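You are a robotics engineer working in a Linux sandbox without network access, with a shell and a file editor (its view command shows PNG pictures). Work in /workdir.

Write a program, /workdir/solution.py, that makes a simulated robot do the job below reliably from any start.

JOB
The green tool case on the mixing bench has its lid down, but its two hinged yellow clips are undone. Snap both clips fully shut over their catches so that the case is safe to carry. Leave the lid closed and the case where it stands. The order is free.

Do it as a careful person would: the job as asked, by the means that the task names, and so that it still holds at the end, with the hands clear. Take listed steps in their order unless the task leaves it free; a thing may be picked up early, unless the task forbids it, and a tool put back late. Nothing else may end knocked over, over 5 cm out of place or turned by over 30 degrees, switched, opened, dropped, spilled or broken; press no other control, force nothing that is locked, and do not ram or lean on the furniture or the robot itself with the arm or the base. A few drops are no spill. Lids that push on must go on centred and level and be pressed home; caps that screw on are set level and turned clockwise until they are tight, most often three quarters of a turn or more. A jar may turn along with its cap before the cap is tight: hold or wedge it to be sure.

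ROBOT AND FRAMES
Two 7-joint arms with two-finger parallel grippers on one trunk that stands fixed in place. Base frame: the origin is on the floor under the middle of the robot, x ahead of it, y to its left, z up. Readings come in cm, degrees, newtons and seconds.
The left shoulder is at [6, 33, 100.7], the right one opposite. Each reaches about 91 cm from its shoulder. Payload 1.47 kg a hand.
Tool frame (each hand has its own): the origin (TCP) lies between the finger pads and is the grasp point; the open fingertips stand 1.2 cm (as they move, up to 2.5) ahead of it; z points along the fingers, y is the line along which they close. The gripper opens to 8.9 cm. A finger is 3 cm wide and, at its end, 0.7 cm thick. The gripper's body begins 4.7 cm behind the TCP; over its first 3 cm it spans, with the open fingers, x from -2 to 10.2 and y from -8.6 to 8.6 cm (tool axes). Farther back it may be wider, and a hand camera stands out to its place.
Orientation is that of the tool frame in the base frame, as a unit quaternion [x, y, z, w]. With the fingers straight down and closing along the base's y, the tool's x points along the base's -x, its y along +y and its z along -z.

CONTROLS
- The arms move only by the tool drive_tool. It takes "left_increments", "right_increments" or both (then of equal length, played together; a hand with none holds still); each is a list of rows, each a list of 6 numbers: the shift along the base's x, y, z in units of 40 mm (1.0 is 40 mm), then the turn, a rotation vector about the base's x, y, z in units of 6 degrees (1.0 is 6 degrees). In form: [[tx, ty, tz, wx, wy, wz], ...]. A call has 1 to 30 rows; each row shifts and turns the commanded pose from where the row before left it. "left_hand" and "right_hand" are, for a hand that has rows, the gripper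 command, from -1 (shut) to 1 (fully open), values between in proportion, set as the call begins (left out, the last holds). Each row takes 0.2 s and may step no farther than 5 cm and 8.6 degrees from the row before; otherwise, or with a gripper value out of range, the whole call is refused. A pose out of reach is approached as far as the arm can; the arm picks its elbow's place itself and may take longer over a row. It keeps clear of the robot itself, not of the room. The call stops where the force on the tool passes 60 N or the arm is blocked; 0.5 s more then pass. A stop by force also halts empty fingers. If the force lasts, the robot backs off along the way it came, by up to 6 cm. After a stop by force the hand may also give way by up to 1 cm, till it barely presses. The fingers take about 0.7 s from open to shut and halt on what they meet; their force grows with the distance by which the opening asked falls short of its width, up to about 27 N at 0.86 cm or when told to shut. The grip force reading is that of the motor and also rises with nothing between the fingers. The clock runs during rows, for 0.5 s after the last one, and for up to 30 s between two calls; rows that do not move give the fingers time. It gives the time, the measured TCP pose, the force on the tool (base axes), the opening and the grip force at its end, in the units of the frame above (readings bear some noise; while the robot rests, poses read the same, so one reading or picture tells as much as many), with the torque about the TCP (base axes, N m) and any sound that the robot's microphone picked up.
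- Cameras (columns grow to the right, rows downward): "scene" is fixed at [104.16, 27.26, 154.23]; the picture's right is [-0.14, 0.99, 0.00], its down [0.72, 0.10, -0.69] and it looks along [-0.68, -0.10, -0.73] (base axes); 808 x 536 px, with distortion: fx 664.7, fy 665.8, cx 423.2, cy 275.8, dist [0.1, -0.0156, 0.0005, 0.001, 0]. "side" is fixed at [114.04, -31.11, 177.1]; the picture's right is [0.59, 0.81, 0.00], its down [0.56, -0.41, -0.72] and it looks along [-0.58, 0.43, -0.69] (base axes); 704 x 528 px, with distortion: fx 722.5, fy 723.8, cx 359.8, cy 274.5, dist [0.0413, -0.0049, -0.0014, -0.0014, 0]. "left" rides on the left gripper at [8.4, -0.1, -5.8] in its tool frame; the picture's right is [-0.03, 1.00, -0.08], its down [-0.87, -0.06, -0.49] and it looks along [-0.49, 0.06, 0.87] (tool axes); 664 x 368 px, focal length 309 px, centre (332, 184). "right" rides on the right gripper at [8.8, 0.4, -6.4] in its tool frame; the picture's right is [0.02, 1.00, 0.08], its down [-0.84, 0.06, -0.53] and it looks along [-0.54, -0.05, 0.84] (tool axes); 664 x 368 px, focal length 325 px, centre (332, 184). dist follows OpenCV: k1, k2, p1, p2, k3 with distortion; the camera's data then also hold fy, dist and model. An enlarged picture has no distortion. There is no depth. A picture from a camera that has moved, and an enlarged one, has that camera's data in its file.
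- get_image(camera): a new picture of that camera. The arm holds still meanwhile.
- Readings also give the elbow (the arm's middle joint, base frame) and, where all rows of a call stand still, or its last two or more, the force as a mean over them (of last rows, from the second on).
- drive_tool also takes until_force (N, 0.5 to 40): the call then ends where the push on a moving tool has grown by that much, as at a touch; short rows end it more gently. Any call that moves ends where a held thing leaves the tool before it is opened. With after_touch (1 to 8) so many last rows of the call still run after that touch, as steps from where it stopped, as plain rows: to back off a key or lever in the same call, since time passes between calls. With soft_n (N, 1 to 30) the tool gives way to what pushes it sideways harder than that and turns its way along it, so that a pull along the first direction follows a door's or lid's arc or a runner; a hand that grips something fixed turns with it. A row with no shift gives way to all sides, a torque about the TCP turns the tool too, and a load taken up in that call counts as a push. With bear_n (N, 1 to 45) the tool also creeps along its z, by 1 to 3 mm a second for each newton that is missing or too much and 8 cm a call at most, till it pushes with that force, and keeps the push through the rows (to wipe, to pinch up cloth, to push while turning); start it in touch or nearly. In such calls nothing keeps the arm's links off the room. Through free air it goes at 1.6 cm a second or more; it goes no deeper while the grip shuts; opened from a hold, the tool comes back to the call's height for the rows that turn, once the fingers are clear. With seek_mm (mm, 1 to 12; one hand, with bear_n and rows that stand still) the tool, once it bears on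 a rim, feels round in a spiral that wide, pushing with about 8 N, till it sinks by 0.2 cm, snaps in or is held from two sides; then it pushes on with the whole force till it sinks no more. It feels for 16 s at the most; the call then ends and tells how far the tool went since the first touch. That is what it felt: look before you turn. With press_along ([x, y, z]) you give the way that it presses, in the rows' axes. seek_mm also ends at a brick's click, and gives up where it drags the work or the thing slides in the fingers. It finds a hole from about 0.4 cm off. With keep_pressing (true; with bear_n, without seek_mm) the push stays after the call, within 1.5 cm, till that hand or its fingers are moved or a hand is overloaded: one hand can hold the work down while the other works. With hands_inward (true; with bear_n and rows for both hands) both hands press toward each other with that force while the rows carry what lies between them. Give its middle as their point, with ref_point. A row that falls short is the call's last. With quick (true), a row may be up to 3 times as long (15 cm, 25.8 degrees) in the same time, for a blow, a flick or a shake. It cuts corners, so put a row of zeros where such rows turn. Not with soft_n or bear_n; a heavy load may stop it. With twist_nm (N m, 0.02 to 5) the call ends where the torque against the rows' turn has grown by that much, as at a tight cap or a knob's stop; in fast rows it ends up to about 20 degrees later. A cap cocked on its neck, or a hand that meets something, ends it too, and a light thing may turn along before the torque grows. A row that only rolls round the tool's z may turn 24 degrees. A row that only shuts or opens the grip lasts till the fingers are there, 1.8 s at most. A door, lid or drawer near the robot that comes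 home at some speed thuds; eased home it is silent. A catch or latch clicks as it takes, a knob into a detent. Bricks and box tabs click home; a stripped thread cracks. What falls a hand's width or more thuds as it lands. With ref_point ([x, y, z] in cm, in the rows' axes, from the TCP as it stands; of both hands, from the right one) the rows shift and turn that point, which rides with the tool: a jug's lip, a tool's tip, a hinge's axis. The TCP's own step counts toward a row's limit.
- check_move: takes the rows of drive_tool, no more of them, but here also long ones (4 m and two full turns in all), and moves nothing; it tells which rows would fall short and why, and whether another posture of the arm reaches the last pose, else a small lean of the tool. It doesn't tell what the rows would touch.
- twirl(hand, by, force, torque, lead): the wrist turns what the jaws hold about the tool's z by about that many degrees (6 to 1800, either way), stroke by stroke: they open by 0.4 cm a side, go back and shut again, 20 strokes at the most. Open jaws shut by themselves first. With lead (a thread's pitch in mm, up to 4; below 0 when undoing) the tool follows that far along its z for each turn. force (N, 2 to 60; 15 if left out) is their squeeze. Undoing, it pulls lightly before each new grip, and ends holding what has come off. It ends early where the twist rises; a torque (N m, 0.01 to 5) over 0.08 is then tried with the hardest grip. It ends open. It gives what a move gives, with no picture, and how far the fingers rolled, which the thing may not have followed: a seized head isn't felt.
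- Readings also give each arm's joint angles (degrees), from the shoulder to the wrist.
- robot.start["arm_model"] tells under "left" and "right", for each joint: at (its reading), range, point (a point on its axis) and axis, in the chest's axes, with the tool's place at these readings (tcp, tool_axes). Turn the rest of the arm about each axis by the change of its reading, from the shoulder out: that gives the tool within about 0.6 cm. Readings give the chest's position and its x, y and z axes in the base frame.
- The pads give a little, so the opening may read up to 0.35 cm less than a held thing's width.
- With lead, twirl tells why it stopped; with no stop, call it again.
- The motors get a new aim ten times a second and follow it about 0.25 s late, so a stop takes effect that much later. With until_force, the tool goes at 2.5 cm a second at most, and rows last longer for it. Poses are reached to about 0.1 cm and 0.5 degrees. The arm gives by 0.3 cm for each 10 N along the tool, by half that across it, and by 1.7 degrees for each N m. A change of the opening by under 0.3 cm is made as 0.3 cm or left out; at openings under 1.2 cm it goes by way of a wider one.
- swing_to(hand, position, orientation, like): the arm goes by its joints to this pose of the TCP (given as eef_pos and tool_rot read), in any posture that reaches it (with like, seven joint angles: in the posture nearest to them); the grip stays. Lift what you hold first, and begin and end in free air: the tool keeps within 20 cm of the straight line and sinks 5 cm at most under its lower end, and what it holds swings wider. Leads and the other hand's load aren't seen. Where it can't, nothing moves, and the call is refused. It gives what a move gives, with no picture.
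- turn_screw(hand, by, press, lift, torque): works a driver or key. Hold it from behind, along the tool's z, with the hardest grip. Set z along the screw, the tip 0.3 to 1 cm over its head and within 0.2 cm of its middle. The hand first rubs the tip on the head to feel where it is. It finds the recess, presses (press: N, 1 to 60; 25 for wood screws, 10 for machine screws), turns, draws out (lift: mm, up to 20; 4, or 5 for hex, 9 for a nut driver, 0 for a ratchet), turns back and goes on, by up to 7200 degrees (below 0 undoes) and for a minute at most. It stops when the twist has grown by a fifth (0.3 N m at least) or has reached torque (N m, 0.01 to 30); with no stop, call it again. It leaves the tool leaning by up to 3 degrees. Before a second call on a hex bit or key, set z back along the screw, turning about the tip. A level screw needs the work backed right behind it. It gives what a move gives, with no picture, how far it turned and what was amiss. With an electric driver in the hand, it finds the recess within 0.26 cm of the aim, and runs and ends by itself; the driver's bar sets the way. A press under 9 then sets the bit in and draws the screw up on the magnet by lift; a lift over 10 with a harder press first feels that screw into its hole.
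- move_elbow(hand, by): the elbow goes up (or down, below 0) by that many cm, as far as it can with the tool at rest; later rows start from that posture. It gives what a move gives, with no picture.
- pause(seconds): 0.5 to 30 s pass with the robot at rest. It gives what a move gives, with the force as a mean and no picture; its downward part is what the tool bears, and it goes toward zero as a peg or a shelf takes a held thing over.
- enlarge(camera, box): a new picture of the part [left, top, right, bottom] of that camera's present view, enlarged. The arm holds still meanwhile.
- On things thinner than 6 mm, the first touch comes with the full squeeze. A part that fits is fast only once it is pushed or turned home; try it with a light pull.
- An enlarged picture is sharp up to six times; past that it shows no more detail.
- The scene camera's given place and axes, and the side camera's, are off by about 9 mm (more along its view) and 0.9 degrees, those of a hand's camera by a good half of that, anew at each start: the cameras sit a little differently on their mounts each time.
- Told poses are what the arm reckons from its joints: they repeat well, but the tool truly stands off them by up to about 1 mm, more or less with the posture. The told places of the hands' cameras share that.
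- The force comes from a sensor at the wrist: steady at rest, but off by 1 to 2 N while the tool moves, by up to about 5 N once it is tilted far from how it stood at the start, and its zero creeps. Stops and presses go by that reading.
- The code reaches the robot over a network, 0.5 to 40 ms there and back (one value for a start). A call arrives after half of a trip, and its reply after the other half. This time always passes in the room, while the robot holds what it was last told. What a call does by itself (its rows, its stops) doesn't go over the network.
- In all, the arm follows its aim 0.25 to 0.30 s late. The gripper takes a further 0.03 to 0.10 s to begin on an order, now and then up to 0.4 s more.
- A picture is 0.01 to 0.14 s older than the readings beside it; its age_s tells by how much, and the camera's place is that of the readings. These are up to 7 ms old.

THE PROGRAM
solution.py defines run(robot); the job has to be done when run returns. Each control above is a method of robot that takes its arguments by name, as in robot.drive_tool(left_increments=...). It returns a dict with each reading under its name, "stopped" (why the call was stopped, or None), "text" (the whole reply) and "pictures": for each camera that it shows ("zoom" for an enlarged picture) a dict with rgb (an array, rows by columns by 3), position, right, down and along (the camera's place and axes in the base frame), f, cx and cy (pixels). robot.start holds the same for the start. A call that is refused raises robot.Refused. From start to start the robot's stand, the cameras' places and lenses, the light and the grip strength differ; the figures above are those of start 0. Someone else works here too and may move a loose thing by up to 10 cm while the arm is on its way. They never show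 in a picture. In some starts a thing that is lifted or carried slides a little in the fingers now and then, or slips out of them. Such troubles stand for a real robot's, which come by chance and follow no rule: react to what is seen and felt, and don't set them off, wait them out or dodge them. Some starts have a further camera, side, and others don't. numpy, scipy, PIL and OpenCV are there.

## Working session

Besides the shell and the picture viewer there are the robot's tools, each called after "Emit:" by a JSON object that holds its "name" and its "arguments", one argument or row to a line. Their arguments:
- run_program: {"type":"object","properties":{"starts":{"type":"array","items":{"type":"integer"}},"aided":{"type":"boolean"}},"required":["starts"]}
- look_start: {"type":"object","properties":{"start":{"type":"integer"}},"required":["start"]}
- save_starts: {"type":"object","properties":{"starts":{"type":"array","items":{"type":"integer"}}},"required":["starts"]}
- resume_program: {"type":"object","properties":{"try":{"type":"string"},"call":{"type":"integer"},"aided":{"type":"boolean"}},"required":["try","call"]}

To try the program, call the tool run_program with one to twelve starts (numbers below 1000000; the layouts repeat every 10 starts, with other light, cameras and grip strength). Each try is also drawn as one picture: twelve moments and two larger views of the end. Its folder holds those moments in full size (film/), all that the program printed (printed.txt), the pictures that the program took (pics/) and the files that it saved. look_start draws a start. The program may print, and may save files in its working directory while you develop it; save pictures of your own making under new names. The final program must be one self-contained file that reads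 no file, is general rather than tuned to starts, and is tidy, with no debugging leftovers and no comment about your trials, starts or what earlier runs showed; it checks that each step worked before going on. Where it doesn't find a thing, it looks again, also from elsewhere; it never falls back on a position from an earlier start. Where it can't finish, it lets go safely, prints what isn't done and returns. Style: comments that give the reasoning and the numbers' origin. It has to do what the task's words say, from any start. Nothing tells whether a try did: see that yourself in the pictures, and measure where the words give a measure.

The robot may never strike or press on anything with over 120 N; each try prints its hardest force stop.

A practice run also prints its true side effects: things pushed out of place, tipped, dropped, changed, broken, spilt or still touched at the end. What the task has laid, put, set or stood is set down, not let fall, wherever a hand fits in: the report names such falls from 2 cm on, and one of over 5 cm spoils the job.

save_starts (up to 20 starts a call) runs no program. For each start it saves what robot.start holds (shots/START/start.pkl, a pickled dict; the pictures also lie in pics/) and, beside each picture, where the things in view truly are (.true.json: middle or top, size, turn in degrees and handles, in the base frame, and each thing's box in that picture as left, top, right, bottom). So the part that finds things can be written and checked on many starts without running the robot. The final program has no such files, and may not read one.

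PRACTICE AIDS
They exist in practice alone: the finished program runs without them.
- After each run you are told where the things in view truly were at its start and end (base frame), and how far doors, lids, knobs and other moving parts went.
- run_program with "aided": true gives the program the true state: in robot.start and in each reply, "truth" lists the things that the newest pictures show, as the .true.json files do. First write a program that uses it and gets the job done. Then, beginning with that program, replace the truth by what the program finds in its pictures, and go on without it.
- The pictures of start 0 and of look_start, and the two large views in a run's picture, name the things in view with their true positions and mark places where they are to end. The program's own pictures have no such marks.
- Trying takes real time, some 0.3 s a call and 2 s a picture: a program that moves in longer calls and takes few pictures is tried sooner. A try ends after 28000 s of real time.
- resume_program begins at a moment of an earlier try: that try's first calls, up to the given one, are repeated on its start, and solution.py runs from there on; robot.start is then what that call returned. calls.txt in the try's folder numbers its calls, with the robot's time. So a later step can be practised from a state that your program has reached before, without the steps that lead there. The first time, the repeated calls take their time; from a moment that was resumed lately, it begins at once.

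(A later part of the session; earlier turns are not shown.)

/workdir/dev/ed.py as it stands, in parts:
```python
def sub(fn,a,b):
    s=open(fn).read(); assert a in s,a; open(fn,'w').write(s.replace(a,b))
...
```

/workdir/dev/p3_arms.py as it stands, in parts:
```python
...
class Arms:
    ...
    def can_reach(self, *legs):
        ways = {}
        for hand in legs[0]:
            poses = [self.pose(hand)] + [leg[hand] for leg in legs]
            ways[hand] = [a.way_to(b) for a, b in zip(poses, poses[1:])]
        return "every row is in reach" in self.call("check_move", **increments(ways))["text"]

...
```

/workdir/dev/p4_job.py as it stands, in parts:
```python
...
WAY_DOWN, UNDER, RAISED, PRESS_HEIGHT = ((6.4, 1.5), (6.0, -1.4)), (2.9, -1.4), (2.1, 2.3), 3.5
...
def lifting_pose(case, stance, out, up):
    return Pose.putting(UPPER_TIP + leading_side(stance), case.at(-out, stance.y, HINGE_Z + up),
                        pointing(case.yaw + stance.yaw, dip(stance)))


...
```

```bash
cd /workdir/dev && cat build.sh && wc -l p*.py && cat p1_head.py p4_job.py
```

```text
cd /workdir/dev; cat p1_head.py p2_vision.py p3_arms.py p4_job.py > sol.py; cp sol.py ../solution.py; [ "$1" = final ] || cat tail.py >> ../solution.py; python3 -c "import sol"
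python3 lint.py
   36 p1_head.py
  172 p2_vision.py
  275 p3_arms.py
  380 p4_job.py
  863 total
"""Snap both clips of the green tool case shut.

Each clip is hinged at its lower end and hangs out nearly level. Shut fingers reach
under it, raise it and press it over its catch. The case slides under a much smaller
push than a catch takes, so the other hand backs the lid's rear edge meanwhile. Where
only one arm reaches, one of its fingers pins the lid while the wrist twists the other
finger into the clip. A clip counts as shut once it has clicked and is seen upright.

Units: cm, degrees, newtons. The case's own frame has its origin in the plane of the
lid's top, above the middle between the clips' hinges; x points from the clips to the
rear, y along the hinges and z up.
"""
from collections import namedtuple
from contextlib import suppress
from itertools import product

import cv2
import numpy as np
from scipy.spatial.transform import Rotation

UP = np.array([0.0, 0.0, 1.0])
LEVEL = np.array([1.0, 1.0, 0.0])
HANDS = ("left", "right")
CLIPS = ("left", "right")

# The case's nominal shape in its own frame. Its place, height and scale are found anew
# from the pictures and by touch.
FRONT, REAR, HALF_WIDTH, HEIGHT, ROUNDING = 0.6, 24.6, 17.2, 10.1, 1.1
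LABEL_X, LABEL_HALF_DEPTH, LABEL_HALF_WIDTH = 12.5, 1.45, 7.75
CLIP_Y = {"left": 10.2, "right": -10.2}
HINGE_Z, CLIP_LENGTH, CLIP_HALF_WIDTH, CLIP_HALF_THICKNESS = -5.3, 3.8, 1.5, 0.2


def unit(v):
    return v / np.linalg.norm(v, axis=-1, keepdims=True)



# ------------------------------------------------------------------ finding the case

# Points of the shut fingers in the tool's frame: they are 3 cm wide, 1.4 cm thick together,
# and end 2.43 cm ahead of the TCP.
UPPER_TIP, LOWER_TIP = np.array([1.5, 0, 2.43]), np.array([-1.5, 0, 2.43])
FINGER_THICKNESS = 0.7
# Where to look in turn if the first pictures don't lead to the case.
SEARCH_PLACES = ([60, 0, 96], [50, -45, 96], [50, 45, 96], [20, -75, 96], [20, 75, 96])


def convincing(views, case):
    """Whether the pictures show a clip and a good stretch of the lid where they should be."""
    return (sum(evidence(view, case, "box", "label") for view in views) > 7
            and sum(evidence(view, case, *CLIPS) for view in views) > 6)


def look_down_on(arms, place):
    """Bring the nearer hand's camera over the place; gives that hand and its picture."""
    hand = min(HANDS, key=lambda h: np.linalg.norm(place - arms.shoulder[h]))
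    # Steeper when near, which keeps the wrist off the shoulder.
    steepness = np.interp(np.linalg.norm(place - arms.shoulder[hand]), [27, 70], [90, 45])
    rotation = pointing(arms.heading(hand, place), steepness)
    arms.withdraw()
    # This tool point is 36 cm from the camera, amid the part of its picture that the fingers leave free.
    arms.reach_out({hand: Pose.putting([-5, 0, 27], place, rotation)}, headroom=0)
    return hand, arms.look(hand)


def touch_lid(arms, hand, case):
    """The height of the lid's top. A close picture gives it to within some 2 cm."""
    onto = Pose.putting(LOWER_TIP, case.at(6, 0, 0), arms.pose(hand).rotation)
    arms.move({hand: onto.shifted(5 * UP)})
    if not arms.feel(hand, onto.shifted(-4 * UP)):
        raise Trouble("the lid isn't where it was seen")
    return arms.pose(hand).point(LOWER_TIP)[2]


def find_case(arms, views):
    for place in (None, *SEARCH_PLACES):
        try:
            if place:
                views = [look_down_on(arms, place)[1], arms.look("scene")]
            case = best_fit(views, guesses_anywhere(), top_known=False)
            hand, close = look_down_on(arms, case.at(6, 0, 0))
            case = best_fit([close], np.vstack([guesses_near(case), guesses_anywhere()]), top_known=False)
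            if convincing([close], case):
                case = case._replace(top=touch_lid(arms, hand, case))
                arms.withdraw()
                return best_fit([close], guesses_near(case), top_known=True)
        except Trouble as trouble:
            print(f"Looking again: {trouble}.")
            arms.withdraw()
    raise Trouble("the case is nowhere to be seen")


# ------------------------------------------------------------------ choosing how to stand

# How a hand comes at its spot on the case: y along the case, the fingers' yaw from the case's
# inward direction, and their slope below level as seen along the hinges.
Stance = namedtuple("Stance", "hand y yaw slope")

# The way of the upper fingertip edge, out from and above the hinge: in under the open clip, up
# past its middle, and in near its top, where it has the most leverage.
WAY_DOWN, UNDER, RAISED, PRESS_HEIGHT = ((6.4, 1.5), (6.0, -1.4)), (2.9, -1.4), (2.1, 2.3), 3.5
# The fingers' underside lies on the lid's rear edge 1.5 cm from their end.
HOOK = LOWER_TIP - [0, 0, 1.5]


def dip(stance):
    return np.degrees(np.arctan(np.tan(np.radians(stance.slope)) * np.cos(np.radians(stance.yaw))))


def leading_side(stance):
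    """From the middle of the shut fingers to the side that their yaw turns toward the rear."""
    return np.array([0, FINGER_THICKNESS * np.clip(stance.yaw / 30, -1, 1), 0])


def lifting_pose(case, stance, out, up):
    return Pose.putting(UPPER_TIP + leading_side(stance), case.at(-out, stance.y, HINGE_Z + up),
                        pointing(case.yaw + stance.yaw, dip(stance)))


def hooking_pose(case, stance, gap):
    return Pose.putting(HOOK - leading_side(stance), case.at(REAR + gap, stance.y, 0),
                        pointing(case.yaw + stance.yaw, dip(stance)))


def hovering(pose):
    """Drawn back from that pose so far that its camera sees where the fingers will go."""
    return Pose(pose.point([4, 0, -12]), pose.rotation)


def strain(arms, hand, pose):
    """0 for an easy pose, rising as the arm has to stretch out or to fold up.

    By the arm model the wrist lies 7.6 cm beside the flange and at most 64.9 cm from the shoulder.
    """
    reach = pose.point(FLANGE) - arms.shoulder[hand]
    x, y, z = pose.rotation.apply(reach, inverse=True)
    stretch = np.hypot(np.hypot(x, y) - 7.6, z)
    if stretch > 64:
        return np.inf
    return (max(0, stretch - 54) / 3) ** 2 + (max(0, 32 - np.hypot(*reach[:2])) / 4) ** 2


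def lifting_stances(arms, case, clip):
    """Cost and stance, best first. Under 30 degrees of dip the hand would near the bench."""
    stances = [Stance(hand, CLIP_Y[clip], yaw, slope)
               for hand, yaw, slope in product(HANDS, range(-45, 46, 15), (35, 42, 50, 58))]
    return sorted((strain(arms, s.hand, lifting_pose(case, s, 0, PRESS_HEIGHT))
                   + strain(arms, s.hand, hovering(lifting_pose(case, s, *RAISED)))
                   + (s.yaw / 30) ** 2 + ((s.slope - 50) / 15) ** 2, s)
                  for s in stances if dip(s) >= 30)


def hooking_stances(arms, case, clip):
    """Cost and stance, best first. Under 35 degrees of dip the hand would near the lid."""
    stances = [Stance(*values) for values in
               product(HANDS, range(-14, 15, 4), range(-60, 61, 20), (45, 54, 62, 70, 78))]
    return sorted((strain(arms, s.hand, hooking_pose(case, s, 1)) + ((s.y - CLIP_Y[clip]) / 5) ** 2
                   + (s.yaw / 40) ** 2 + ((s.slope - 62) / 12) ** 2, s)
                  for s in stances if dip(s) >= 35 and abs(s.y - CLIP_Y[clip]) < 13)


def crowding(arms, poses):
    """0 while the arms keep well apart as seen from above, and the holder's wrist clears the pusher."""
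    along = np.linspace(0, 1, 8)[:, None]
    first, second = (LEVEL * (arms.shoulder[hand] * (1 - along) + pose.point(FLANGE) * along)
                     for hand, pose in poses.items())
    pushing, holding = poses.values()
    gaps = np.array([np.linalg.norm(first[:, None] - second, axis=-1).min(),
                     np.linalg.norm(pushing.point(CAMERA) - holding.point(WRIST))])
    return ((np.maximum(0, 26 - gaps) / 4) ** 2).sum()


def squeeze_ways(contacts):
    """How the hands push for each newton between them: toward each other, the holder also down."""
    line = unit(LEVEL * (contacts[1] - contacts[0]))
    return np.array([line, -line - 0.3 * UP])


def sag(arms, case, poses):
    """0 if both arms can give 42 N to the clip; an arm stops once it lags 3.7 cm behind its aim."""
    lags = []
    for (hand, pose), way in zip(poses.items(), squeeze_ways([p.position for p in poses.values()])):
        push, reach = 42 * way / abs(way @ case.inward), pose.position - arms.shoulder[hand]
        fingers = pose.rotation.apply(UP)
        # Measured give in cm a newton: of the shoulder by the reach squared, and of the wrist.
        lags.append(1e-5 * np.cross(np.cross(reach, push), reach)
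                    + 0.05 * push - 0.04 * (push @ fingers) * fingers)
    return (max(0, np.linalg.norm(lags, axis=1).max() - 3) / 0.25) ** 2


def hover_leg(case, pusher, holder):
    return {holder.hand: hovering(hooking_pose(case, holder, 1)),
            pusher.hand: hovering(lifting_pose(case, pusher, *RAISED))}


def choose_stances(arms, case, clip, barred):
    """The best pusher and holder that the arms can take up together."""
    lifts, hooks = lifting_stances(arms, case, clip), hooking_stances(arms, case, clip)
    pairs = []
    for hand in HANDS:
        for (lift_cost, pusher), (hook_cost, holder) in product(
                [(cost, s) for cost, s in lifts if s.hand == hand][:6],
                [(cost, s) for cost, s in hooks if s.hand != hand and s.y not in barred][:30]):
            leg = {pusher.hand: lifting_pose(case, pusher, 0, PRESS_HEIGHT),
                   holder.hand: hooking_pose(case, holder, 1)}
            pairs.append((lift_cost + hook_cost + crowding(arms, leg) + sag(arms, case, leg), pusher, holder, leg))
    pairs = [pair[1:] for pair in sorted(pairs) if np.isfinite(pair[0])]
    if not pairs:
        raise Trouble("the arms can't take it between them")
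    arms.reach_out(hover_leg(case, *pairs[0][:2]), headroom=3)
    for pusher, holder, leg in pairs[:40]:
        hover = hover_leg(case, pusher, holder)
        under = {pusher.hand: lifting_pose(case, pusher, *UNDER)}
        if arms.can_reach(hover, {**leg, **under}, leg):
            arms.approach(hover)
            return pusher, holder
    raise Trouble("the arms can't take it between them")


def pin(side):
    """The corner of a wide open finger that stands on the lid, on that side (along y) of the clip."""
    return np.array([1.5, -side * 8.9 / 2, 1.2])


def straddling_pose(case, clip):
    """Open jaws along the lid's front edge: one finger on the lid, the other before the raised clip.

    The yaw and the tilt set that other finger 2.5 cm further out and 2 cm lower, and the
    pitch makes it meet the clip's top edge. Under load the hand settles up to 0.9 cm toward
    the pin, so the finger starts a little outside of the clip's middle.
    """
    side = -np.sign(CLIP_Y[clip])
    rotation = pointing(case.yaw - 16 * side, 90) * Rotation.from_euler("XY", [13 * side, -12], degrees=True)
    return Pose.putting(pin(side), case.at(FRONT + 0.8, CLIP_Y[clip] + 7.8 * side, 0), rotation)


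def steadying_leg(arms, case, clip, hand):
    """That hand's fingertips on the end of the lid far from the clip; empty if it can't reach."""
    spots = [case.at(x, -14 * np.sign(CLIP_Y[clip]), 0) for x in (4, 12, 20)]
    poses = [Pose.putting(LOWER_TIP, spot, pointing(arms.heading(hand, spot), steepness))
             for spot, steepness in product(spots, (65, 50, 35, 25))]
    pose = min(poses, key=lambda pose: strain(arms, hand, pose))
    return {hand: pose} if np.isfinite(strain(arms, hand, pose)) else {}


# ------------------------------------------------------------------ shutting a clip

def hook_rear_edge(arms, case, holder):
    """Let the fingers down behind the lid; false if there is no room."""
    for gap in (0.9, 1.7, 0.4):  # the cameras place the edge to within 0.5 cm
        behind = hooking_pose(case, holder, gap)
        arms.move({holder.hand: behind.shifted(4 * UP)})
        if not arms.feel(holder.hand, behind):
            return True
    return False


def raise_clip(arms, case, pusher):
    """Swing the clip up to a little short of its catch."""
    if any(arms.feel(pusher.hand, lifting_pose(case, pusher, *spot), step=0.4) for spot in WAY_DOWN):
        raise Trouble("something is in the way in front of it")
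    arms.move(*({pusher.hand: lifting_pose(case, pusher, *spot)} for spot in (UNDER, RAISED)), step=0.4)


def squeeze(press):
    """Press the clip and the rear edge toward each other, a little harder with each step."""
    start = press.contacts()
    ways = squeeze_ways(start)
    for _ in range(45):
        moved = press.contacts() - start
        closed = (moved * ways * LEVEL).sum() / 2
        drift = moved - closed * ways * LEVEL
        if closed > 1.2 or np.linalg.norm(drift, axis=1).max() > 1.5:  # going home takes 0.5 cm a hand
            raise Trouble("a hand slipped")
        load, clicked = press.pushes()[0] @ ways[0], press.arms.clicked
        press.steer(min(load + 5, MOST_PUSH) * ways - press.pushes(), drift)
        if clicked and load > 6:  # that last step, after the click, pressed it home
            return
    raise Trouble("it doesn't click")


def pin_and_twist(press, case, side):
    """Bear down on the lid, then twist about the pin so that the other finger drives the clip home.

    A second hand on the lid keeps the case from turning along. The hands hold their places,
    except that the first is left to settle sideways.
    """
    start, axes = press.contacts(), case.axes.as_matrix()
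    by_force = np.array([[0, 1, 1], [0, 0, 1]])[:len(start)]
    loads = np.array([MOST_PUSH, 30])[:len(start)]
    for step in range(40):  # 16 steps to load, then a degree each; the stiffest catch takes some 12
        moved = (press.contacts() - start) @ axes
        if (np.abs(moved) > [1.2, 1.8, 0.6]).any():
            raise Trouble("a finger slipped on the lid")
        shortfall = (-np.outer(np.minimum(4 * step + 4, loads), UP) - press.pushes()) @ axes
        clicked = press.arms.clicked
        press.steer((shortfall * by_force) @ axes.T, (moved * (1 - by_force)) @ axes.T, side * (step >= 16))
        if clicked:
            return
    raise Trouble("it doesn't click")


class Job:
    """What is known of the case, and the two ways of shutting a clip."""

    def __init__(self, arms):
        self.arms = arms
        self.case = None
        self.barred = set()  # places on the rear edge with no room behind them

    def look_again(self, hands):
        """Find the case anew from close by, since it may have been moved; gives the pictures."""
        views = [self.arms.look(hand) for hand in hands]
        self.case = best_fit(views, guesses_near(self.case), top_known=True)
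        if not convincing(views, self.case):
            self.case = None
            raise Trouble("the case isn't where it was")
        return views

    def check_upright(self, clip, hover):
        self.arms.move(hover)
        views = self.look_again(hover)
        # The click tells that a catch took; the pictures tell that it was this clip's. Half
        # of its outline has to show, nearer to upright than to the 80 degrees of an open clip.
        if sum(evidence(view, self.case, clip) for view in views) < 6 or getattr(self.case, clip) > 40:
            self.arms.clicked = False
            raise Trouble("it isn't seen upright")

    def shut_by_squeezing(self, clip):
        arms = self.arms
        pusher, holder = choose_stances(arms, self.case, clip, self.barred)
        self.look_again(HANDS)
        case = self.case
        press = Press(arms, {pusher.hand: UPPER_TIP + leading_side(pusher),
                             holder.hand: HOOK - leading_side(holder)})
        if not hook_rear_edge(arms, case, holder):
            self.barred.add(holder.y)
            raise Trouble("something stands close behind the case")
        raise_clip(arms, case, pusher)
        try:
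            if not press.close_in(np.outer([1, -1], case.inward), most=2.7):
                raise Trouble("the fingers don't meet the case")
            press.nudge(np.outer([1, 0], (PRESS_HEIGHT - RAISED[1]) * UP - 0.4 * case.inward), rows=4)
            squeeze(press)
        finally:
            press.let_go(-2.5 * case.inward, 4 * UP + 0.5 * case.inward)
        self.check_upright(clip, hover_leg(case, pusher, holder))

    def shut_by_twisting(self, clip):
        arms, side = self.arms, -np.sign(CLIP_Y[clip])
        cost, pusher = min((cost + strain(arms, stance.hand, straddling_pose(self.case, clip).shifted(5 * UP)),
                            stance) for cost, stance in lifting_stances(arms, self.case, clip))
        if not np.isfinite(cost):
            raise Trouble("no hand can stand over it")
        hand = pusher.hand
        hover = {hand: hovering(lifting_pose(self.case, pusher, *RAISED))}
        arms.reach_out(hover, headroom=3)
        arms.approach(hover)
        self.look_again(hover)
        case = self.case
        press = Press(arms, {hand: UPPER_TIP + leading_side(pusher)})
        raise_clip(arms, case, pusher)
        # The fingers end up against the clip, whether the case stands fast or yields a little.
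        # Its face is then 0.3 cm out from its hinge, which places the lid's edge better than a camera.
        press.close_in(case.inward, most=1.8)
        error = (press.contacts()[0] - case.at(-0.3, 0, 0)) @ case.inward
        arms.move(hover)

        leg = {hand: straddling_pose(case, clip).shifted(error * case.inward)}
        arms.grip[hand] = 1  # against their stop, the jaws bear more than their motor could
        arms.approach({hand: leg[hand].shifted(5 * UP)})
        helper = steadying_leg(arms, case, clip, "right" if hand == "left" else "left")
        if helper:
            arms.reach_out(helper, headroom=8)
        press = Press(arms, {hand: pin(side), **dict.fromkeys(helper, LOWER_TIP)})
        try:
            touched = all(arms.feel(h, pose.shifted(-0.7 * UP)) for h, pose in {**helper, **leg}.items())
            if not touched or np.abs(press.contacts()[:, 2] - case.top).max() > 0.35:
                raise Trouble("the fingers don't come down on the lid")
            pin_and_twist(press, case, side)
        finally:
            press.let_go(5 * UP - case.inward, 5 * UP)
        arms.grip[hand] = -1
        self.check_upright(clip, hover)

    def shut(self, clip):
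        """Tells whether the clip could be shut."""
        self.arms.clicked = False
        squeezing, twisting = self.shut_by_squeezing, self.shut_by_twisting
        for method in (squeezing, squeezing, twisting, squeezing, twisting, twisting):
            self.case = self.case or find_case(self.arms, [self.arms.look("scene")])
            try:
                method(clip)
                return True
            except Trouble as trouble:
                print(f"The {clip} clip: {trouble}.")
            finally:
                self.arms.withdraw()
        return False


def run(robot):
    arms = Arms(robot)
    job = Job(arms)
    shut = dict.fromkeys(CLIPS, False)
    try:
        arms.get_ready()
        job.case = find_case(arms, [View(picture) for picture in robot.start["pictures"].values()])
        for clip in CLIPS:
            shut[clip] = job.shut(clip)
    except Trouble as trouble:
        print(f"Stopping: {trouble}.")
        arms.withdraw()
    for clip in CLIPS:
        print(f"The {clip} clip is shut." if shut[clip] else f"NOT DONE: the {clip} clip isn't shut.")
```

```bash
cd /workdir/dev && cat p3_arms.py
```

```text
# ------------------------------------------------------------------ moving the arms

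MOST_LAG = 3.4  # an arm stops as blocked once it lags 3.7 cm behind its aim
MOST_PUSH = 50  # more than the 42 N of the stiffest catch, and short of the 60 N that stop an arm
# In the tool's frame, by the arm model: the middles of the last two joints, and the hand's camera.
FLANGE, WRIST, CAMERA = np.array([[0, 0, -24.7], [-7.6, 0, -24.7], [8.5, 0, -6]])

# Postures by the arm model: the wrist's place ahead of and above the shoulder, the fingers' dip,
# and the bends of elbow and wrist that go with them. All keep the wrist higher than the case.
Posture = namedtuple("Posture", "ahead above dip bends")
TUCKED = Posture(30, 4, -22, (147, -80))  # the upper arm upright, with the forearm at its lowest
RESTING = Posture(45, 15, 20, (108, -13))  # the upper arm 14 degrees forward, much as at work


class Trouble(Exception):
    """A step didn't work out."""


class Pose(namedtuple("Pose", "position rotation")):
    @classmethod
    def putting(cls, tool_point, place, rotation):
        return cls(place - rotation.apply(tool_point), rotation)

    def point(self, tool_point):
        return self.position + self.rotation.apply(tool_point)

    def shifted(self, shift):
        return Pose(self.position + shift, self.rotation)

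    def way_to(self, other):
        turn = other.rotation * self.rotation.inv()
        return np.r_[other.position - self.position, turn.as_rotvec(degrees=True)]

    def toward(self, other, share):
        way = share * self.way_to(other)
        return Pose(self.position + way[:3], Rotation.from_rotvec(way[3:], degrees=True) * self.rotation)


def pointing(heading, dip):
    """Fingers along that heading and so far below level, with the camera on the upper side."""
    return Rotation.from_euler("ZYZ", [heading, 90 + dip, 180], degrees=True)


def increments(ways):
    """Rows in cm and degrees for each hand, in drive_tool's units of 4 cm and 6 degrees."""
    return {f"{hand}_increments": (np.array(rows) / [4, 4, 4, 6, 6, 6]).tolist()
            for hand, rows in ways.items()}


class Arms:
    """The robot with its newest readings. A leg is a dict of the pose each hand is to reach."""

    def __init__(self, robot):
        self.robot = robot
        self.reading = dict(robot.start)
        self.model = robot.start["arm_model"]
        chest, axes = np.array(robot.start["chest position"]), np.array(robot.start["chest axes"])
        self.shoulder = {hand: chest + self.model[hand]["point"][1] @ axes for hand in HANDS}
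        self.grip = dict.fromkeys(HANDS, -1)
        self.clicked = False
        # Each picture of the fingers adds its votes; without any, small errors are the likeliest.
        self.mount_votes = {hand: -0.02 * (MOUNT_ERRORS ** 2).sum(1) for hand in HANDS}
        self.snags = dict.fromkeys(HANDS, 0)  # how often an arm has met something in a swing
        self.away = []  # the hands that have left their rest, in that order
        self.way_out = []  # the legs that lead them back into free air

    def pose(self, hand):
        return Pose(np.array(self.reading[f"{hand}_eef_pos"]),
                    Rotation.from_quat(self.reading[f"{hand}_tool_rot"]))

    def force(self, hand):
        return np.array(self.reading[f"{hand}_wrist_force"])

    def call(self, control, **arguments):
        try:
            reply = getattr(self.robot, control)(**arguments)
        except self.robot.Refused as refusal:
            raise Trouble(f"the robot refused a call ({refusal})") from None
        self.reading.update(reply)
        self.clicked |= "click" in str(reply.get("heard"))
        return reply

    def look(self, camera):
        view = View(self.call("get_image", camera=camera)["pictures"][camera])
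        if camera in HANDS:
            self.mount_votes[camera] += view.finger_clarity(self.pose(camera))
            view.eye += MOUNT_ERRORS[self.mount_votes[camera].argmax()] @ view.axes
        return view

    def drive(self, ways, **options):
        """Play the rows; tells whether something stopped them."""
        grips = {f"{hand}_hand": self.grip[hand] for hand in ways}
        return bool(self.call("drive_tool", **increments(ways), **grips, **options)["stopped"])

    def stand_still(self):
        """A second's rest, for the fingers to arrive and the forces to be read as a mean."""
        self.drive({hand: np.zeros((5, 6)) for hand in HANDS})

    def can_reach(self, *legs):
        ways = {}
        for hand in legs[0]:
            poses = [self.pose(hand)] + [leg[hand] for leg in legs]
            ways[hand] = [a.way_to(b) for a, b in zip(poses, poses[1:])]
        return "every row is in reach" in self.call("check_move", **increments(ways))["text"]

    def confirm(self, leg):
        for hand, pose in leg.items():
            miss = self.pose(hand).way_to(pose)
            if np.linalg.norm(miss[:3]) > 0.8 or np.linalg.norm(miss[3:]) > 4:  # 8 times the usual
                raise Trouble(f"the {hand} hand fell short")

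    def travel(self, leg, step, **options):
        """Go straight to the leg's poses, by that step a row; tells whether something stopped the hands."""
        ways = {hand: self.pose(hand).way_to(pose) for hand, pose in leg.items()}
        count = 1 + int(max(max(np.linalg.norm(way[:3]) / step, np.linalg.norm(way[3:]) / 5)
                            for way in ways.values()))
        for done in range(0, count, 30):
            rows = {hand: [way / count] * min(30, count - done) for hand, way in ways.items()}
            if self.drive(rows, **options):
                return True
        self.confirm(leg)
        return False

    def move(self, *legs, step=2.0):
        for leg in legs:
            if self.travel(leg, step):
                raise Trouble("a hand met something on its way")

    def feel(self, hand, pose, step=0.25):
        """Creep toward the pose; tells whether the hand touched something.

        A moving hand's force reading is off by up to 2 N, so only two stops at one place are a touch.
        """
        last_stop = np.inf
        while self.travel({hand: pose}, step, until_force=3):
            if np.linalg.norm(self.pose(hand).position - last_stop) < 0.3:
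                return True
            last_stop = self.pose(hand).position
        return False

    def heading(self, hand, place):
        x, y, _ = place - self.shoulder[hand]
        return np.degrees(np.arctan2(y, x))

    def swing(self, hand, pose, bends=(90, 45)):
        """Go by the joints into the plain posture: elbow up, and the roll joints far from their limits."""
        if self.snags[hand] >= 2:
            raise Trouble(f"the {hand} arm is hemmed in")
        turn = self.model[hand]["axis"][0][2] * self.heading(hand, pose.point(FLANGE))
        reply = self.call("swing_to", hand=hand, position=pose.position.tolist(),
                          orientation=pose.rotation.as_quat().tolist(),
                          like=[float(turn), 15, 0, bends[0], 0, bends[1], 0])
        if reply["stopped"]:
            self.snags[hand] += 1
            self.call("move_elbow", hand=hand, by=-6)  # duck: the raised elbow is the likeliest to snag
        self.confirm({hand: pose})

    def pose_in(self, hand, posture, heading=0):
        wrist = self.shoulder[hand] + pointing(heading, 0).apply([posture.above, 0, posture.ahead])
        return Pose.putting(WRIST, wrist, pointing(heading, posture.dip))

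    def take(self, hand, posture):
        self.swing(hand, self.pose_in(hand, posture), posture.bends)

    def tuck(self, hand):
        """Draw the wrist down and in, and only then stand the upper arm up.

        On the way the elbow must neither drift above where it started, nor sink to less than
        two thirds of its 29 cm over the shoulder, which would wind the wrist into its limit.
        """
        tucked = self.pose_in(hand, TUCKED, self.heading(hand, self.pose(hand).position))
        band = self.shoulder[hand][2] + 19, self.robot.start[f"{hand}_elbow"][2]
        for stages_left in range(5, 0, -1):
            height = self.reading[f"{hand}_elbow"][2]
            drift = float(height - np.clip(height, *band))
            if abs(drift) > 1:
                self.call("move_elbow", hand=hand, by=-drift)
            self.move({hand: self.pose(hand).toward(tucked, 1 / stages_left)})
        for _ in range(3):
            if self.call("move_elbow", hand=hand, by=30)[f"{hand}_joint angles"][1] > -20:
                break
            self.move({hand: self.pose(hand).shifted(-UP)})  # a small move frees an elbow that won't rise

    def get_ready(self):
        """Bring the arms to rest while keeping their forearms low: things may hang over the robot."""
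        for hand in HANDS:
            place, rotation = self.pose(hand)
            _, lean, *_, roll = self.model[hand]["at"]
            # Half of the roll comes first, so that the last joint turns away from its limit.
            unroll = Rotation.from_rotvec(-roll / 2 * np.array(self.model[hand]["axis"][6]), degrees=True)
            with suppress(Trouble):  # the swing to rest finishes what these steps leave
                self.move({hand: Pose(place, unroll * rotation)})
                if lean < 0:  # the elbow has to pass over the shoulder
                    self.tuck(hand)
            self.away.append(hand)
            self.withdraw()

    def reach_out(self, leg, headroom):
        """From rest to above the leg's poses."""
        for hand, pose in leg.items():
            self.away.append(hand)
            self.swing(hand, pose.shifted(headroom * UP))
        self.way_out.append({hand: self.pose(hand) for hand in leg})

    def approach(self, leg):
        """Go to poses that the hands are to pass again on their way out."""
        self.move(leg)
        self.way_out.append(leg)

    def withdraw(self):
        while self.way_out:
            with suppress(Trouble):  # each leg leads further out, so the next is still worth going
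                self.move(self.way_out.pop())
        self.grip = dict.fromkeys(HANDS, -1)
        while self.away:
            with suppress(Trouble):  # the hand is in free air already
                self.take(self.away.pop(), RESTING)


class Press:
    """Hands that bear on the case, each with one point of its fingers, steered by their forces.

    Make it while they are free and turned as they will be, since that is their sensors' zero.
    Its arrays have a row for each hand.
    """

    def __init__(self, arms, spots):
        self.arms, self.spots = arms, spots
        arms.stand_still()
        self.zero = np.array([arms.force(hand) for hand in spots])
        self.lag = np.zeros_like(self.zero)  # the arms are springs: how far each aims past its place
        self.twisted = 0.0

    def contacts(self):
        return np.array([self.arms.pose(hand).point(spot) for hand, spot in self.spots.items()])

    def pushes(self):
        return self.zero - [self.arms.force(hand) for hand in self.spots]

    def nudge(self, shifts, twist=0.0, rows=1):
        """Shift the points and twist the first hand about its own; two still rows then steady the forces."""
        before, ways = self.contacts(), {}
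        for hand, shift, contact, turn in zip(self.spots, shifts, before, (twist * UP, 0 * UP)):
            swing = np.cross(np.radians(turn), self.arms.pose(hand).position - contact)
            ways[hand] = [np.r_[shift + swing, turn] / rows] * rows + [np.zeros(6)] * 2
        if self.arms.drive(ways):
            self.lag[:], self.twisted = 0, 0  # a stop takes the load off
            raise Trouble("the robot broke off the push")
        self.lag += shifts - (self.contacts() - before)
        self.twisted += twist

    def close_in(self, ways, most):
        """Step each hand along its way until it touches; tells whether all of them do."""
        for _ in range(round(most / 0.15)):
            free = (self.pushes() * ways).sum(1, keepdims=True) < 2.5  # a clip swings under 1 N
            if not free.any():
                return True
            self.nudge(0.15 * ways * free)
        return False

    def steer(self, shortfall, drift, twist=0.0):
        """One step against the pushes' shortfall and the points' drift. An arm takes 10 to 50 N a cm."""
        lag = self.lag + np.clip(0.025 * shortfall - 0.4 * drift, -0.3, 0.3)
        lag /= np.maximum(1, np.linalg.norm(lag, axis=1, keepdims=True) / MOST_LAG)
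        self.nudge(lag - self.lag, twist)

    def let_go(self, *shifts):
        """Ease off with all hands together, so that none shoves the case, and draw them away."""
        with suppress(Trouble):
            self.nudge(-self.lag, -self.twisted / 2, rows=8)  # half of a twist goes into the wrist's give
        leg = {hand: self.arms.pose(hand).shifted(shift) for hand, shift in zip(self.spots, shifts)}
        if self.arms.travel(leg, step=1):  # the robot halts once when a thing leaves its open jaws
            self.arms.move(leg, step=1)
```

```bash
cd /workdir/dev && cat p2_vision.py
```

```text
# ------------------------------------------------------------------ seeing the case

class Case(namedtuple("Case", "x y top yaw scale left right")):
    """Where the case stands, and how far each clip leans out from upright."""

    @property
    def axes(self):
        return Rotation.from_euler("z", self.yaw, degrees=True)

    @property
    def inward(self):
        return self.axes.apply([1.0, 0.0, 0.0])

    def at(self, x, y, z):
        return np.array(self[:3]) + self.scale * self.axes.apply([x, y, z])


def edge_samples():
    """Points along the edges of the box, the label and the upright clips.

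    Each has its part, its place on the axis of the edge's rounding, the way out across
    the edge, the way along it and the rounding's radius.
    """
    x, y, z = np.eye(3)
    samples = []
    half_depth, thin = (REAR - FRONT) / 2, CLIP_HALF_THICKNESS
    middle, label = (FRONT + half_depth) * x - ROUNDING * z, LABEL_X * x
    for s in (1, -1):
        samples += [("box", middle + s * (half_depth - ROUNDING) * x + t * y, s * x, y, ROUNDING)
                    for t in (-15, -13, -7.5, -5.5, -3.5, 3.5, 5.5, 7.5, 13, 15)]  # between the fittings
        samples += [("box", middle + s * (HALF_WIDTH - ROUNDING) * y + t * x, s * y, x, ROUNDING)
                    for t in np.linspace(-10, 10, 7)]
        samples += [("label", label + s * LABEL_HALF_DEPTH * x + t * y, s * x, y, 0)
                    for t in (-7, -5.5, 5.5, 7)]  # beside the lettering
        samples += [("label", label + s * LABEL_HALF_WIDTH * y + t * x, s * y, x, 0)
                    for t in (-0.6, 0.6)]
    for clip in CLIPS:
        middle = CLIP_Y[clip] * y + (HINGE_Z + CLIP_LENGTH / 2) * z
        for s, t in product((1, -1), (-1, 0, 1)):
            samples += [(clip, middle + s * (CLIP_HALF_WIDTH - thin) * y + t * z, s * y, z, thin),
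                        (clip, middle + s * (CLIP_LENGTH / 2 - thin) * z + t * y, s * z, y, thin)]
    return [np.array(column) for column in zip(*samples)]


PART, EDGE_POINT, EDGE_OUT, EDGE_ALONG, EDGE_RADIUS = edge_samples()
GREENER, BRIGHTER, YELLOWER = range(3)
CHANNEL = np.select([PART == "box", PART == "label"], [GREENER, BRIGHTER], YELLOWER)
# How far to either side of an edge one can probe and still be on and just off the part.
WIDEST_PROBE = np.where(PART == "box", 4.0, 1.4)
# The outline of the shut fingers' upper side in the tool's frame, and the way out across it.
FINGER_POINT = np.array([[1.5, s * y, z] for s in (1, -1) for y, z in (
    (0.24, 2.43), (0.48, 2.43), (0.95, 0.7), (0.6, 2.2), (0.6, 1.2), (1.19, 0.3))])
FINGER_OUT = np.array([way for s in (1, -1) for way in [[0, 0, 1]] * 3 + [[0, s, 0]] * 3])
# How far right, down and ahead of its told place a hand's camera may sit: three times the usual.
MOUNT_ERRORS = np.mgrid[-1.4:1.45:0.05, -1.4:1.45:0.05, -2.4:2.5:0.2].reshape(3, -1).T


def placed_edges(fits):
    """The edge samples in the base frame, for many guesses (rows like a Case) at once."""
    lean = np.radians(fits[:, 5:6] * (PART == "left") + fits[:, 6:7] * (PART == "right"))
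    yaw = np.radians(fits[:, 3:4])
    cos_lean, sin_lean, cos_yaw, sin_yaw = np.cos(lean), np.sin(lean), np.cos(yaw), np.sin(yaw)

    def turned(v):
        x = v[:, 0] * cos_lean - v[:, 2] * sin_lean
        z = v[:, 0] * sin_lean + v[:, 2] * cos_lean
        return np.stack([x * cos_yaw - v[:, 1] * sin_yaw, x * sin_yaw + v[:, 1] * cos_yaw, z], -1)

    local = turned(EDGE_POINT - HINGE_Z * UP) + HINGE_Z * UP
    return fits[:, None, :3] + fits[:, None, 4:5] * local, turned(EDGE_OUT), turned(EDGE_ALONG)


class View:
    """A picture, prepared for judging guesses at the case."""

    def __init__(self, picture):
        self.eye = np.array(picture["position"])
        self.axes = np.array([picture[k] for k in ("right", "down", "along")])
        self.focal = np.array([picture["f"], picture.get("fy", picture["f"])])
        self.centre = np.array([picture["cx"], picture["cy"]]) - 0.5
        self.k1, self.k2 = picture.get("dist", (0, 0))[:2]  # the other terms move under a pixel
        # Steps in log colour depend on neither exposure nor colour cast; the offset keeps
        # the grain of dark pixels down. Channels: greener, brighter, yellower, each in units
        # of about half the step that box, label and clip show against what is around them.
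        rgb = cv2.GaussianBlur(np.asarray(picture["rgb"], np.float32), (0, 0), 0.8)
        r, g, b = np.log(rgb + 10).transpose(2, 0, 1)
        self.colour = np.stack([(g - r) / 0.12, r / 0.4, ((r + g) / 2 - b) / 0.35], -1)

    def sample(self, points, channel):
        """The colour at these points; NaN outside the picture."""
        q = (points - self.eye) @ self.axes.T
        xy = q[..., :2] / np.maximum(q[..., 2:], 1e-3)
        r2 = np.minimum((xy ** 2).sum(-1, keepdims=True), 3)
        pixel = np.rint(self.centre + self.focal * xy * (1 + self.k1 * r2 + self.k2 * r2 ** 2))
        inside = np.clip(pixel, 0, np.array(self.colour.shape[1::-1]) - 1).astype(int)
        seen = (pixel == inside).all(-1) & (q[..., 2] > 3)
        return np.where(seen, self.colour[inside[..., 1], inside[..., 0], channel], np.nan)

    def step(self, points, reach, channel):
        """Near 1 where the colour drops within that reach to either side of a point."""
        drop = self.sample(points - reach, channel) - self.sample(points + reach, channel)
        return np.tanh(np.nan_to_num(drop))

    def finger_clarity(self, hand_pose):
        """For each of the MOUNT_ERRORS, the share of the dark fingers' outline that shows in its place."""
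        points = hand_pose.point(FINGER_POINT) - (MOUNT_ERRORS @ self.axes)[:, None]
        out = hand_pose.rotation.apply(FINGER_OUT)
        return np.mean([-self.step(points, probe * out, BRIGHTER) for probe in (0.05, 0.15)], (0, 2))

    def support(self, edges, probe):
        """For each sample, near 1 where the expected colour step lies within the probe's reach."""
        points, out, along = edges
        # A wall that faces the camera is as green as the lid, so the outline is at its foot.
        facing = (PART == "box") & (((self.eye - points) * out).sum(-1) > ROUNDING)
        points = points - facing[..., None] * (HEIGHT - 2 * ROUNDING) * UP
        # A rounded edge shows where the line of sight grazes it.
        graze = unit(np.cross(along, points - self.eye))
        points = points + graze * (EDGE_RADIUS * np.sign((graze * out).sum(-1)))[..., None]
        return self.step(points, out * np.minimum(probe, WIDEST_PROBE)[:, None], CHANNEL)


def score(views, fits, probe):
    """About how many edge samples the pictures bear out for each guess, less one for 3 % off size."""
    totals = []
    for batch in np.array_split(fits, 1 + len(fits) // 2000):
        edges = placed_edges(batch)
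        totals.append(sum(view.support(edges, probe).sum(1) for view in views))
    return np.concatenate(totals) - ((fits[:, 4] - 1) / 0.03) ** 2


def best_fit(views, guesses, top_known):
    """Improve guesses by random steps, keeping fewer of them while the probe narrows.

    A picture can't tell a larger case from a nearer one, so the height is free until
    the lid has been touched, and the scale from then on.
    """
    rng = np.random.default_rng(0)
    spread = np.array([0.5, 0.5, 0 if top_known else 0.5, 2.0, 0.015 if top_known else 0, 0, 0])
    fits = guesses
    for probe, keep, trials, rounds in ((3.0, 240, 5, 3), (1.6, 120, 10, 5), (0.8, 20, 30, 6),
                                        (0.4, 4, 80, 6), (0.2, 1, 150, 10)):
        fits = fits[np.argsort(-score(views, fits, probe))[:keep]]
        for _ in range(rounds):
            shape = (len(fits), trials)
            steps = rng.normal(size=(*shape, 7)) * spread * probe * rng.random((*shape, 1))
            # Mostly small changes of the clips' lean, now and then a leap.
            steps[..., 5:] = rng.normal(size=(*shape, 2)) * 60 * rng.random((*shape, 2)) ** 6
            steps[:, 0] = 0
            tried = fits[:, None] + steps
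            tried[..., 4:] = np.clip(tried[..., 4:], [0.9, -2, -2], [1.1, 100, 100])
            scores = score(views, tried.reshape(-1, 7), probe).reshape(shape)
            fits = tried[np.arange(len(fits)), scores.argmax(1)]
    return Case(*fits[0])


def guesses_anywhere(count=40000):
    """Any place within the arms' reach, any heading, on a bench of any working height."""
    low, high = [5, -95, 88, -180, 1, 60, 60], [100, 95, 104, 180, 1, 90, 90]
    return np.random.default_rng(1).uniform(low, high, (count, 7))


def guesses_near(case, count=8000):
    """Around the last sighting, out to beyond the 10 cm by which someone may move a thing."""
    rng = np.random.default_rng(2)
    steps = rng.uniform(-1, 1, (count, 7)) * [16, 16, 0, 35, 0, 0, 0]
    return np.array(case) + steps * np.sqrt(np.linspace(0, 1, count))[:, None]


def evidence(view, case, *parts, probe=0.5):
    return view.support(placed_edges(np.array([case])), probe)[0, np.isin(PART, parts)].sum()
```

```bash
cd /workdir/dev && mkdir -p bak_034 && cp p*.py bak_034/ && cat ed.py && python3 - <<'EOF'
from ed import *
sub('p1_head.py','''push than a catch takes, so the other hand backs the lid's rear edge meanwhile. Where
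only one arm reaches, one of its fingers pins the lid while the wrist twists the other
finger into the clip. A clip counts as shut once it has clicked and is seen upright.
''','''push than a catch takes, so the other hand backs the lid's rear edge meanwhile. Where
the arms can't stand like that, one finger pins the lid while the wrist twists the other
finger into the clip, and the other hand steadies the lid if it reaches. A clip counts as
shut once it has clicked and is seen upright.
''')
sub('p4_job.py','''        under = {pusher.hand: lifting_pose(case, pusher, *UNDER)}
        if arms.can_reach(hover, {**leg, **under}, leg):
''','''        way_in = [{**leg, pusher.hand: lifting_pose(case, pusher, *spot)} for spot in (*WAY_DOWN, UNDER)]
        if arms.can_reach(hover, *way_in, leg):
''')
EOF
sh build.sh; cat lint.py; cat tail.py
```

```text
def sub(fn,a,b):
    s=open(fn).read(); assert a in s,a; open(fn,'w').write(s.replace(a,b))
def cut(fn,a,b,new):
    s=open(fn).read(); i=s.index(a); j=s.index(b,i) if b else len(s); open(fn,'w').write(s[:i]+new+s[j:])
import symtable,builtins,re
src=open('sol.py').read(); t=symtable.symtable(src,'s','exec'); top={s.get_name() for s in t.get_symbols() if s.is_assigned() or s.is_imported()}
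def walk(t):
    for s in t.get_symbols():
        if s.is_global() and s.is_referenced() and s.get_name() not in top and not hasattr(builtins,s.get_name()): print('UNDEFINED',s.get_name())
    for c in t.get_children(): walk(c)
walk(t)
for n in top|set(re.findall(r'def (\w+)',src)):
    if len(re.findall(r'\b%s\b'%n,src))<2 and n!='run': print('unused',n)


# ---- development logging
import pickle, sys, time
LOG = []
class _Proxy:
    def __init__(s, r): s._r = r; s.start = r.start; s.Refused = r.Refused
    def __getattr__(s, name):
        fn = getattr(s._r, name)
        def call(**kw):
            fr = sys._getframe(1); st = []
            while fr and fr.f_code.co_name != 'run': st.append(fr.f_code.co_name); fr = fr.f_back
            try: o = fn(**kw)
            except s.Refused as e: print('[refused]', name, kw.get('hand'), st[2:5], str(e)[:40]); raise
            for k in o:
                if 'leant' in k: print('[%s]' % k, st[3:6])
            LOG.append(dict(kind=name, stack=st, kw=kw, out={k: v for k, v in o.items() if k != 'pictures'}))
            return o
        return call
def _spy(name):
    fn = globals()[name]
    def w(*a, **k):
        r = fn(*a, **k)
        LOG.append(dict(kind=name, out=[tuple(x) if isinstance(x, tuple) else x for x in r] if isinstance(r, tuple) else r))
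        return r
    globals()[name] = w
for _n in ('best_fit', 'choose_stances', 'touch_lid'): _spy(_n)
_run = run
def run(robot):
    LOG.append(dict(kind='start', stack=[], out={k: v for k, v in robot.start.items() if k != 'pictures'}))
    try: _run(_Proxy(robot))
    finally: pickle.dump(LOG, open('log.pkl', 'wb'))
```

Emit:
{"name": "run_program", "arguments": {
  "starts": [19,29],
  "aided": true
}}

```text
start 19: the program ran to its end; ended at 257 s after 219 calls; force stops 0; side effects: none; picture: runs/035_start19/film.png
truly, at the start (base frame, cm): tiler's case left latch middle [42.5, -28.0, 90.3], turned to 80.0 degrees (shut 0.0, open 80.0); tiler's case right latch middle [33.0, -46.1, 90.3], turned to 80.0 degrees (shut 0.0, open 80.0); tiler's case lid middle [50.3, -43.7, 94.6], turned to -0.0 degrees (shut 0.0, open 105.0); tiler's case middle [50.4, -43.8, 88.6], turned -118.0 degrees; paint pot middle [62.9, -66.4, 90.7], turned -80.0 degrees; orange sponge middle [57.2, -77.1, 87.2]; mixing scale tare button middle [60.0, -19.4, 87.1], slid to -0.0 (shut 0.0, open 0.2); primer pot middle [75.0, -51.7, 90.2], turned -29.0 degrees
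truly, at the end (base frame, cm): tiler's case left latch middle [43.9, -29.0, 91.8], turned to 0.0 degrees (shut 0.0, open 80.0); tiler's case right latch middle [34.5, -47.1, 91.8], turned to 0.0 degrees (shut 0.0, open 80.0); plaster pot middle [87.1, -29.5, 89.7], turned -90.0 degrees; primer pot middle [75.0, -51.7, 90.2], turned -29.0 degrees; mixing scale middle [69.3, -15.2, 86.1], turned -98.0 degrees; tiler's case lid middle [50.1, -43.7, 94.6], turned to -0.0 degrees (shut 0.0, open 105.0); mixing scale tare button middle [60.0, -19.4, 87.1], slid to -0.0 (shut 0.0, open 0.2); paddle mixer plug middle [110.9, -29.5, 105.2], turned -130.0 degrees; black gauging cup middle [103.5, 39.3, 91.7], turned -40.0 degrees; tiler's case middle [50.3, -43.8, 88.6], turned -117.0 degrees; paddle mixer cord middle [109.1, -22.6, 90.7]; paint pot middle [62.9, -66.4, 90.7], turned -80.0 degrees; green gauging cup middle [114.3, 30.3, 91.7], turned -40.0 degrees
truly, parts that move: tiler's case left latch turns from 0 (shut) to 80 (open) degrees: 80 at the start, -0 to 80 on the way, 0 at the end; tiler's case right latch turns from 0 (shut) to 80 (open) degrees: 80 at the start, -0 to 80 on the way, 0 at the end; tiler's case lid turns from 0 (shut) to 105 (open) degrees: -0 at the start, -0 to -0 on the way, -0 at the end; mixing scale tare button slides from 0 (shut) to 2 (open) mm: -0 at the start, -0 to -0 on the way, -0 at the end
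The right clip: the arms can't take it between them.
The right clip: the arms can't take it between them.
The left clip is shut.
The right clip is shut.

start 29: the program ran to its end; ended at 307 s after 172 calls; force stops 0; side effects: none; picture: runs/035_start29/film.png
truly, at the start (base frame, cm): tiler's case left latch middle [42.5, -28.0, 90.3], turned to 80.0 degrees (shut 0.0, open 80.0); tiler's case right latch middle [33.0, -46.1, 90.3], turned to 80.0 degrees (shut 0.0, open 80.0); tiler's case lid middle [50.3, -43.7, 94.6], turned to -0.0 degrees (shut 0.0, open 105.0); tiler's case middle [50.4, -43.8, 88.6], turned -118.0 degrees; mixing scale tare button middle [60.0, -19.4, 87.1], slid to -0.0 (shut 0.0, open 0.2); paint pot middle [62.9, -66.4, 90.7], turned -80.0 degrees; orange sponge middle [57.2, -77.1, 87.2]; mixing scale middle [69.3, -15.2, 86.1], turned -98.0 degrees; primer pot middle [75.0, -51.7, 90.2], turned -29.0 degrees
truly, at the end (base frame, cm): tiler's case left latch middle [44.0, -28.9, 91.8], turned to 0.0 degrees (shut 0.0, open 80.0); tiler's case right latch middle [34.5, -47.0, 91.8], turned to 0.0 degrees (shut 0.0, open 80.0); plaster pot middle [87.1, -29.5, 89.7], turned -90.0 degrees; primer pot middle [75.0, -51.7, 90.2], turned -29.0 degrees; mixing scale middle [69.3, -15.2, 86.1], turned -98.0 degrees; mixing scale tare button middle [60.0, -19.4, 87.1], slid to -0.0 (shut 0.0, open 0.2); tiler's case lid middle [50.2, -43.7, 94.6], turned to -0.0 degrees (shut 0.0, open 105.0); paddle mixer plug middle [110.9, -29.5, 105.2], turned -130.0 degrees; tiler's case middle [50.4, -43.8, 88.6], turned -118.0 degrees; paddle mixer cord middle [109.1, -22.6, 90.7]; paddle mixer head middle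 [110.1, -8.0, 123.2], turned to 60.0 degrees (shut 0.0, open 60.0); paint pot middle [62.9, -66.4, 90.7], turned -80.0 degrees; green gauging cup middle [114.3, 30.3, 91.7], turned -40.0 degrees
truly, parts that move: tiler's case left latch turns from 0 (shut) to 80 (open) degrees: 80 at the start, -0 to 80 on the way, 0 at the end; tiler's case right latch turns from 0 (shut) to 80 (open) degrees: 80 at the start, -0 to 80 on the way, 0 at the end; tiler's case lid turns from 0 (shut) to 105 (open) degrees: -0 at the start, -0 to -0 on the way, -0 at the end; mixing scale tare button slides from 0 (shut) to 2 (open) mm: -0 at the start, -0 to -0 on the way, -0 at the end; paddle mixer head turns from 0 (shut) to 60 (open) degrees: 60 at the start, 60 to 60 on the way, 60 at the end
The right clip: something is in the way in front of it.
The right clip: something is in the way in front of it.
The left clip is shut.
The right clip is shut.
```

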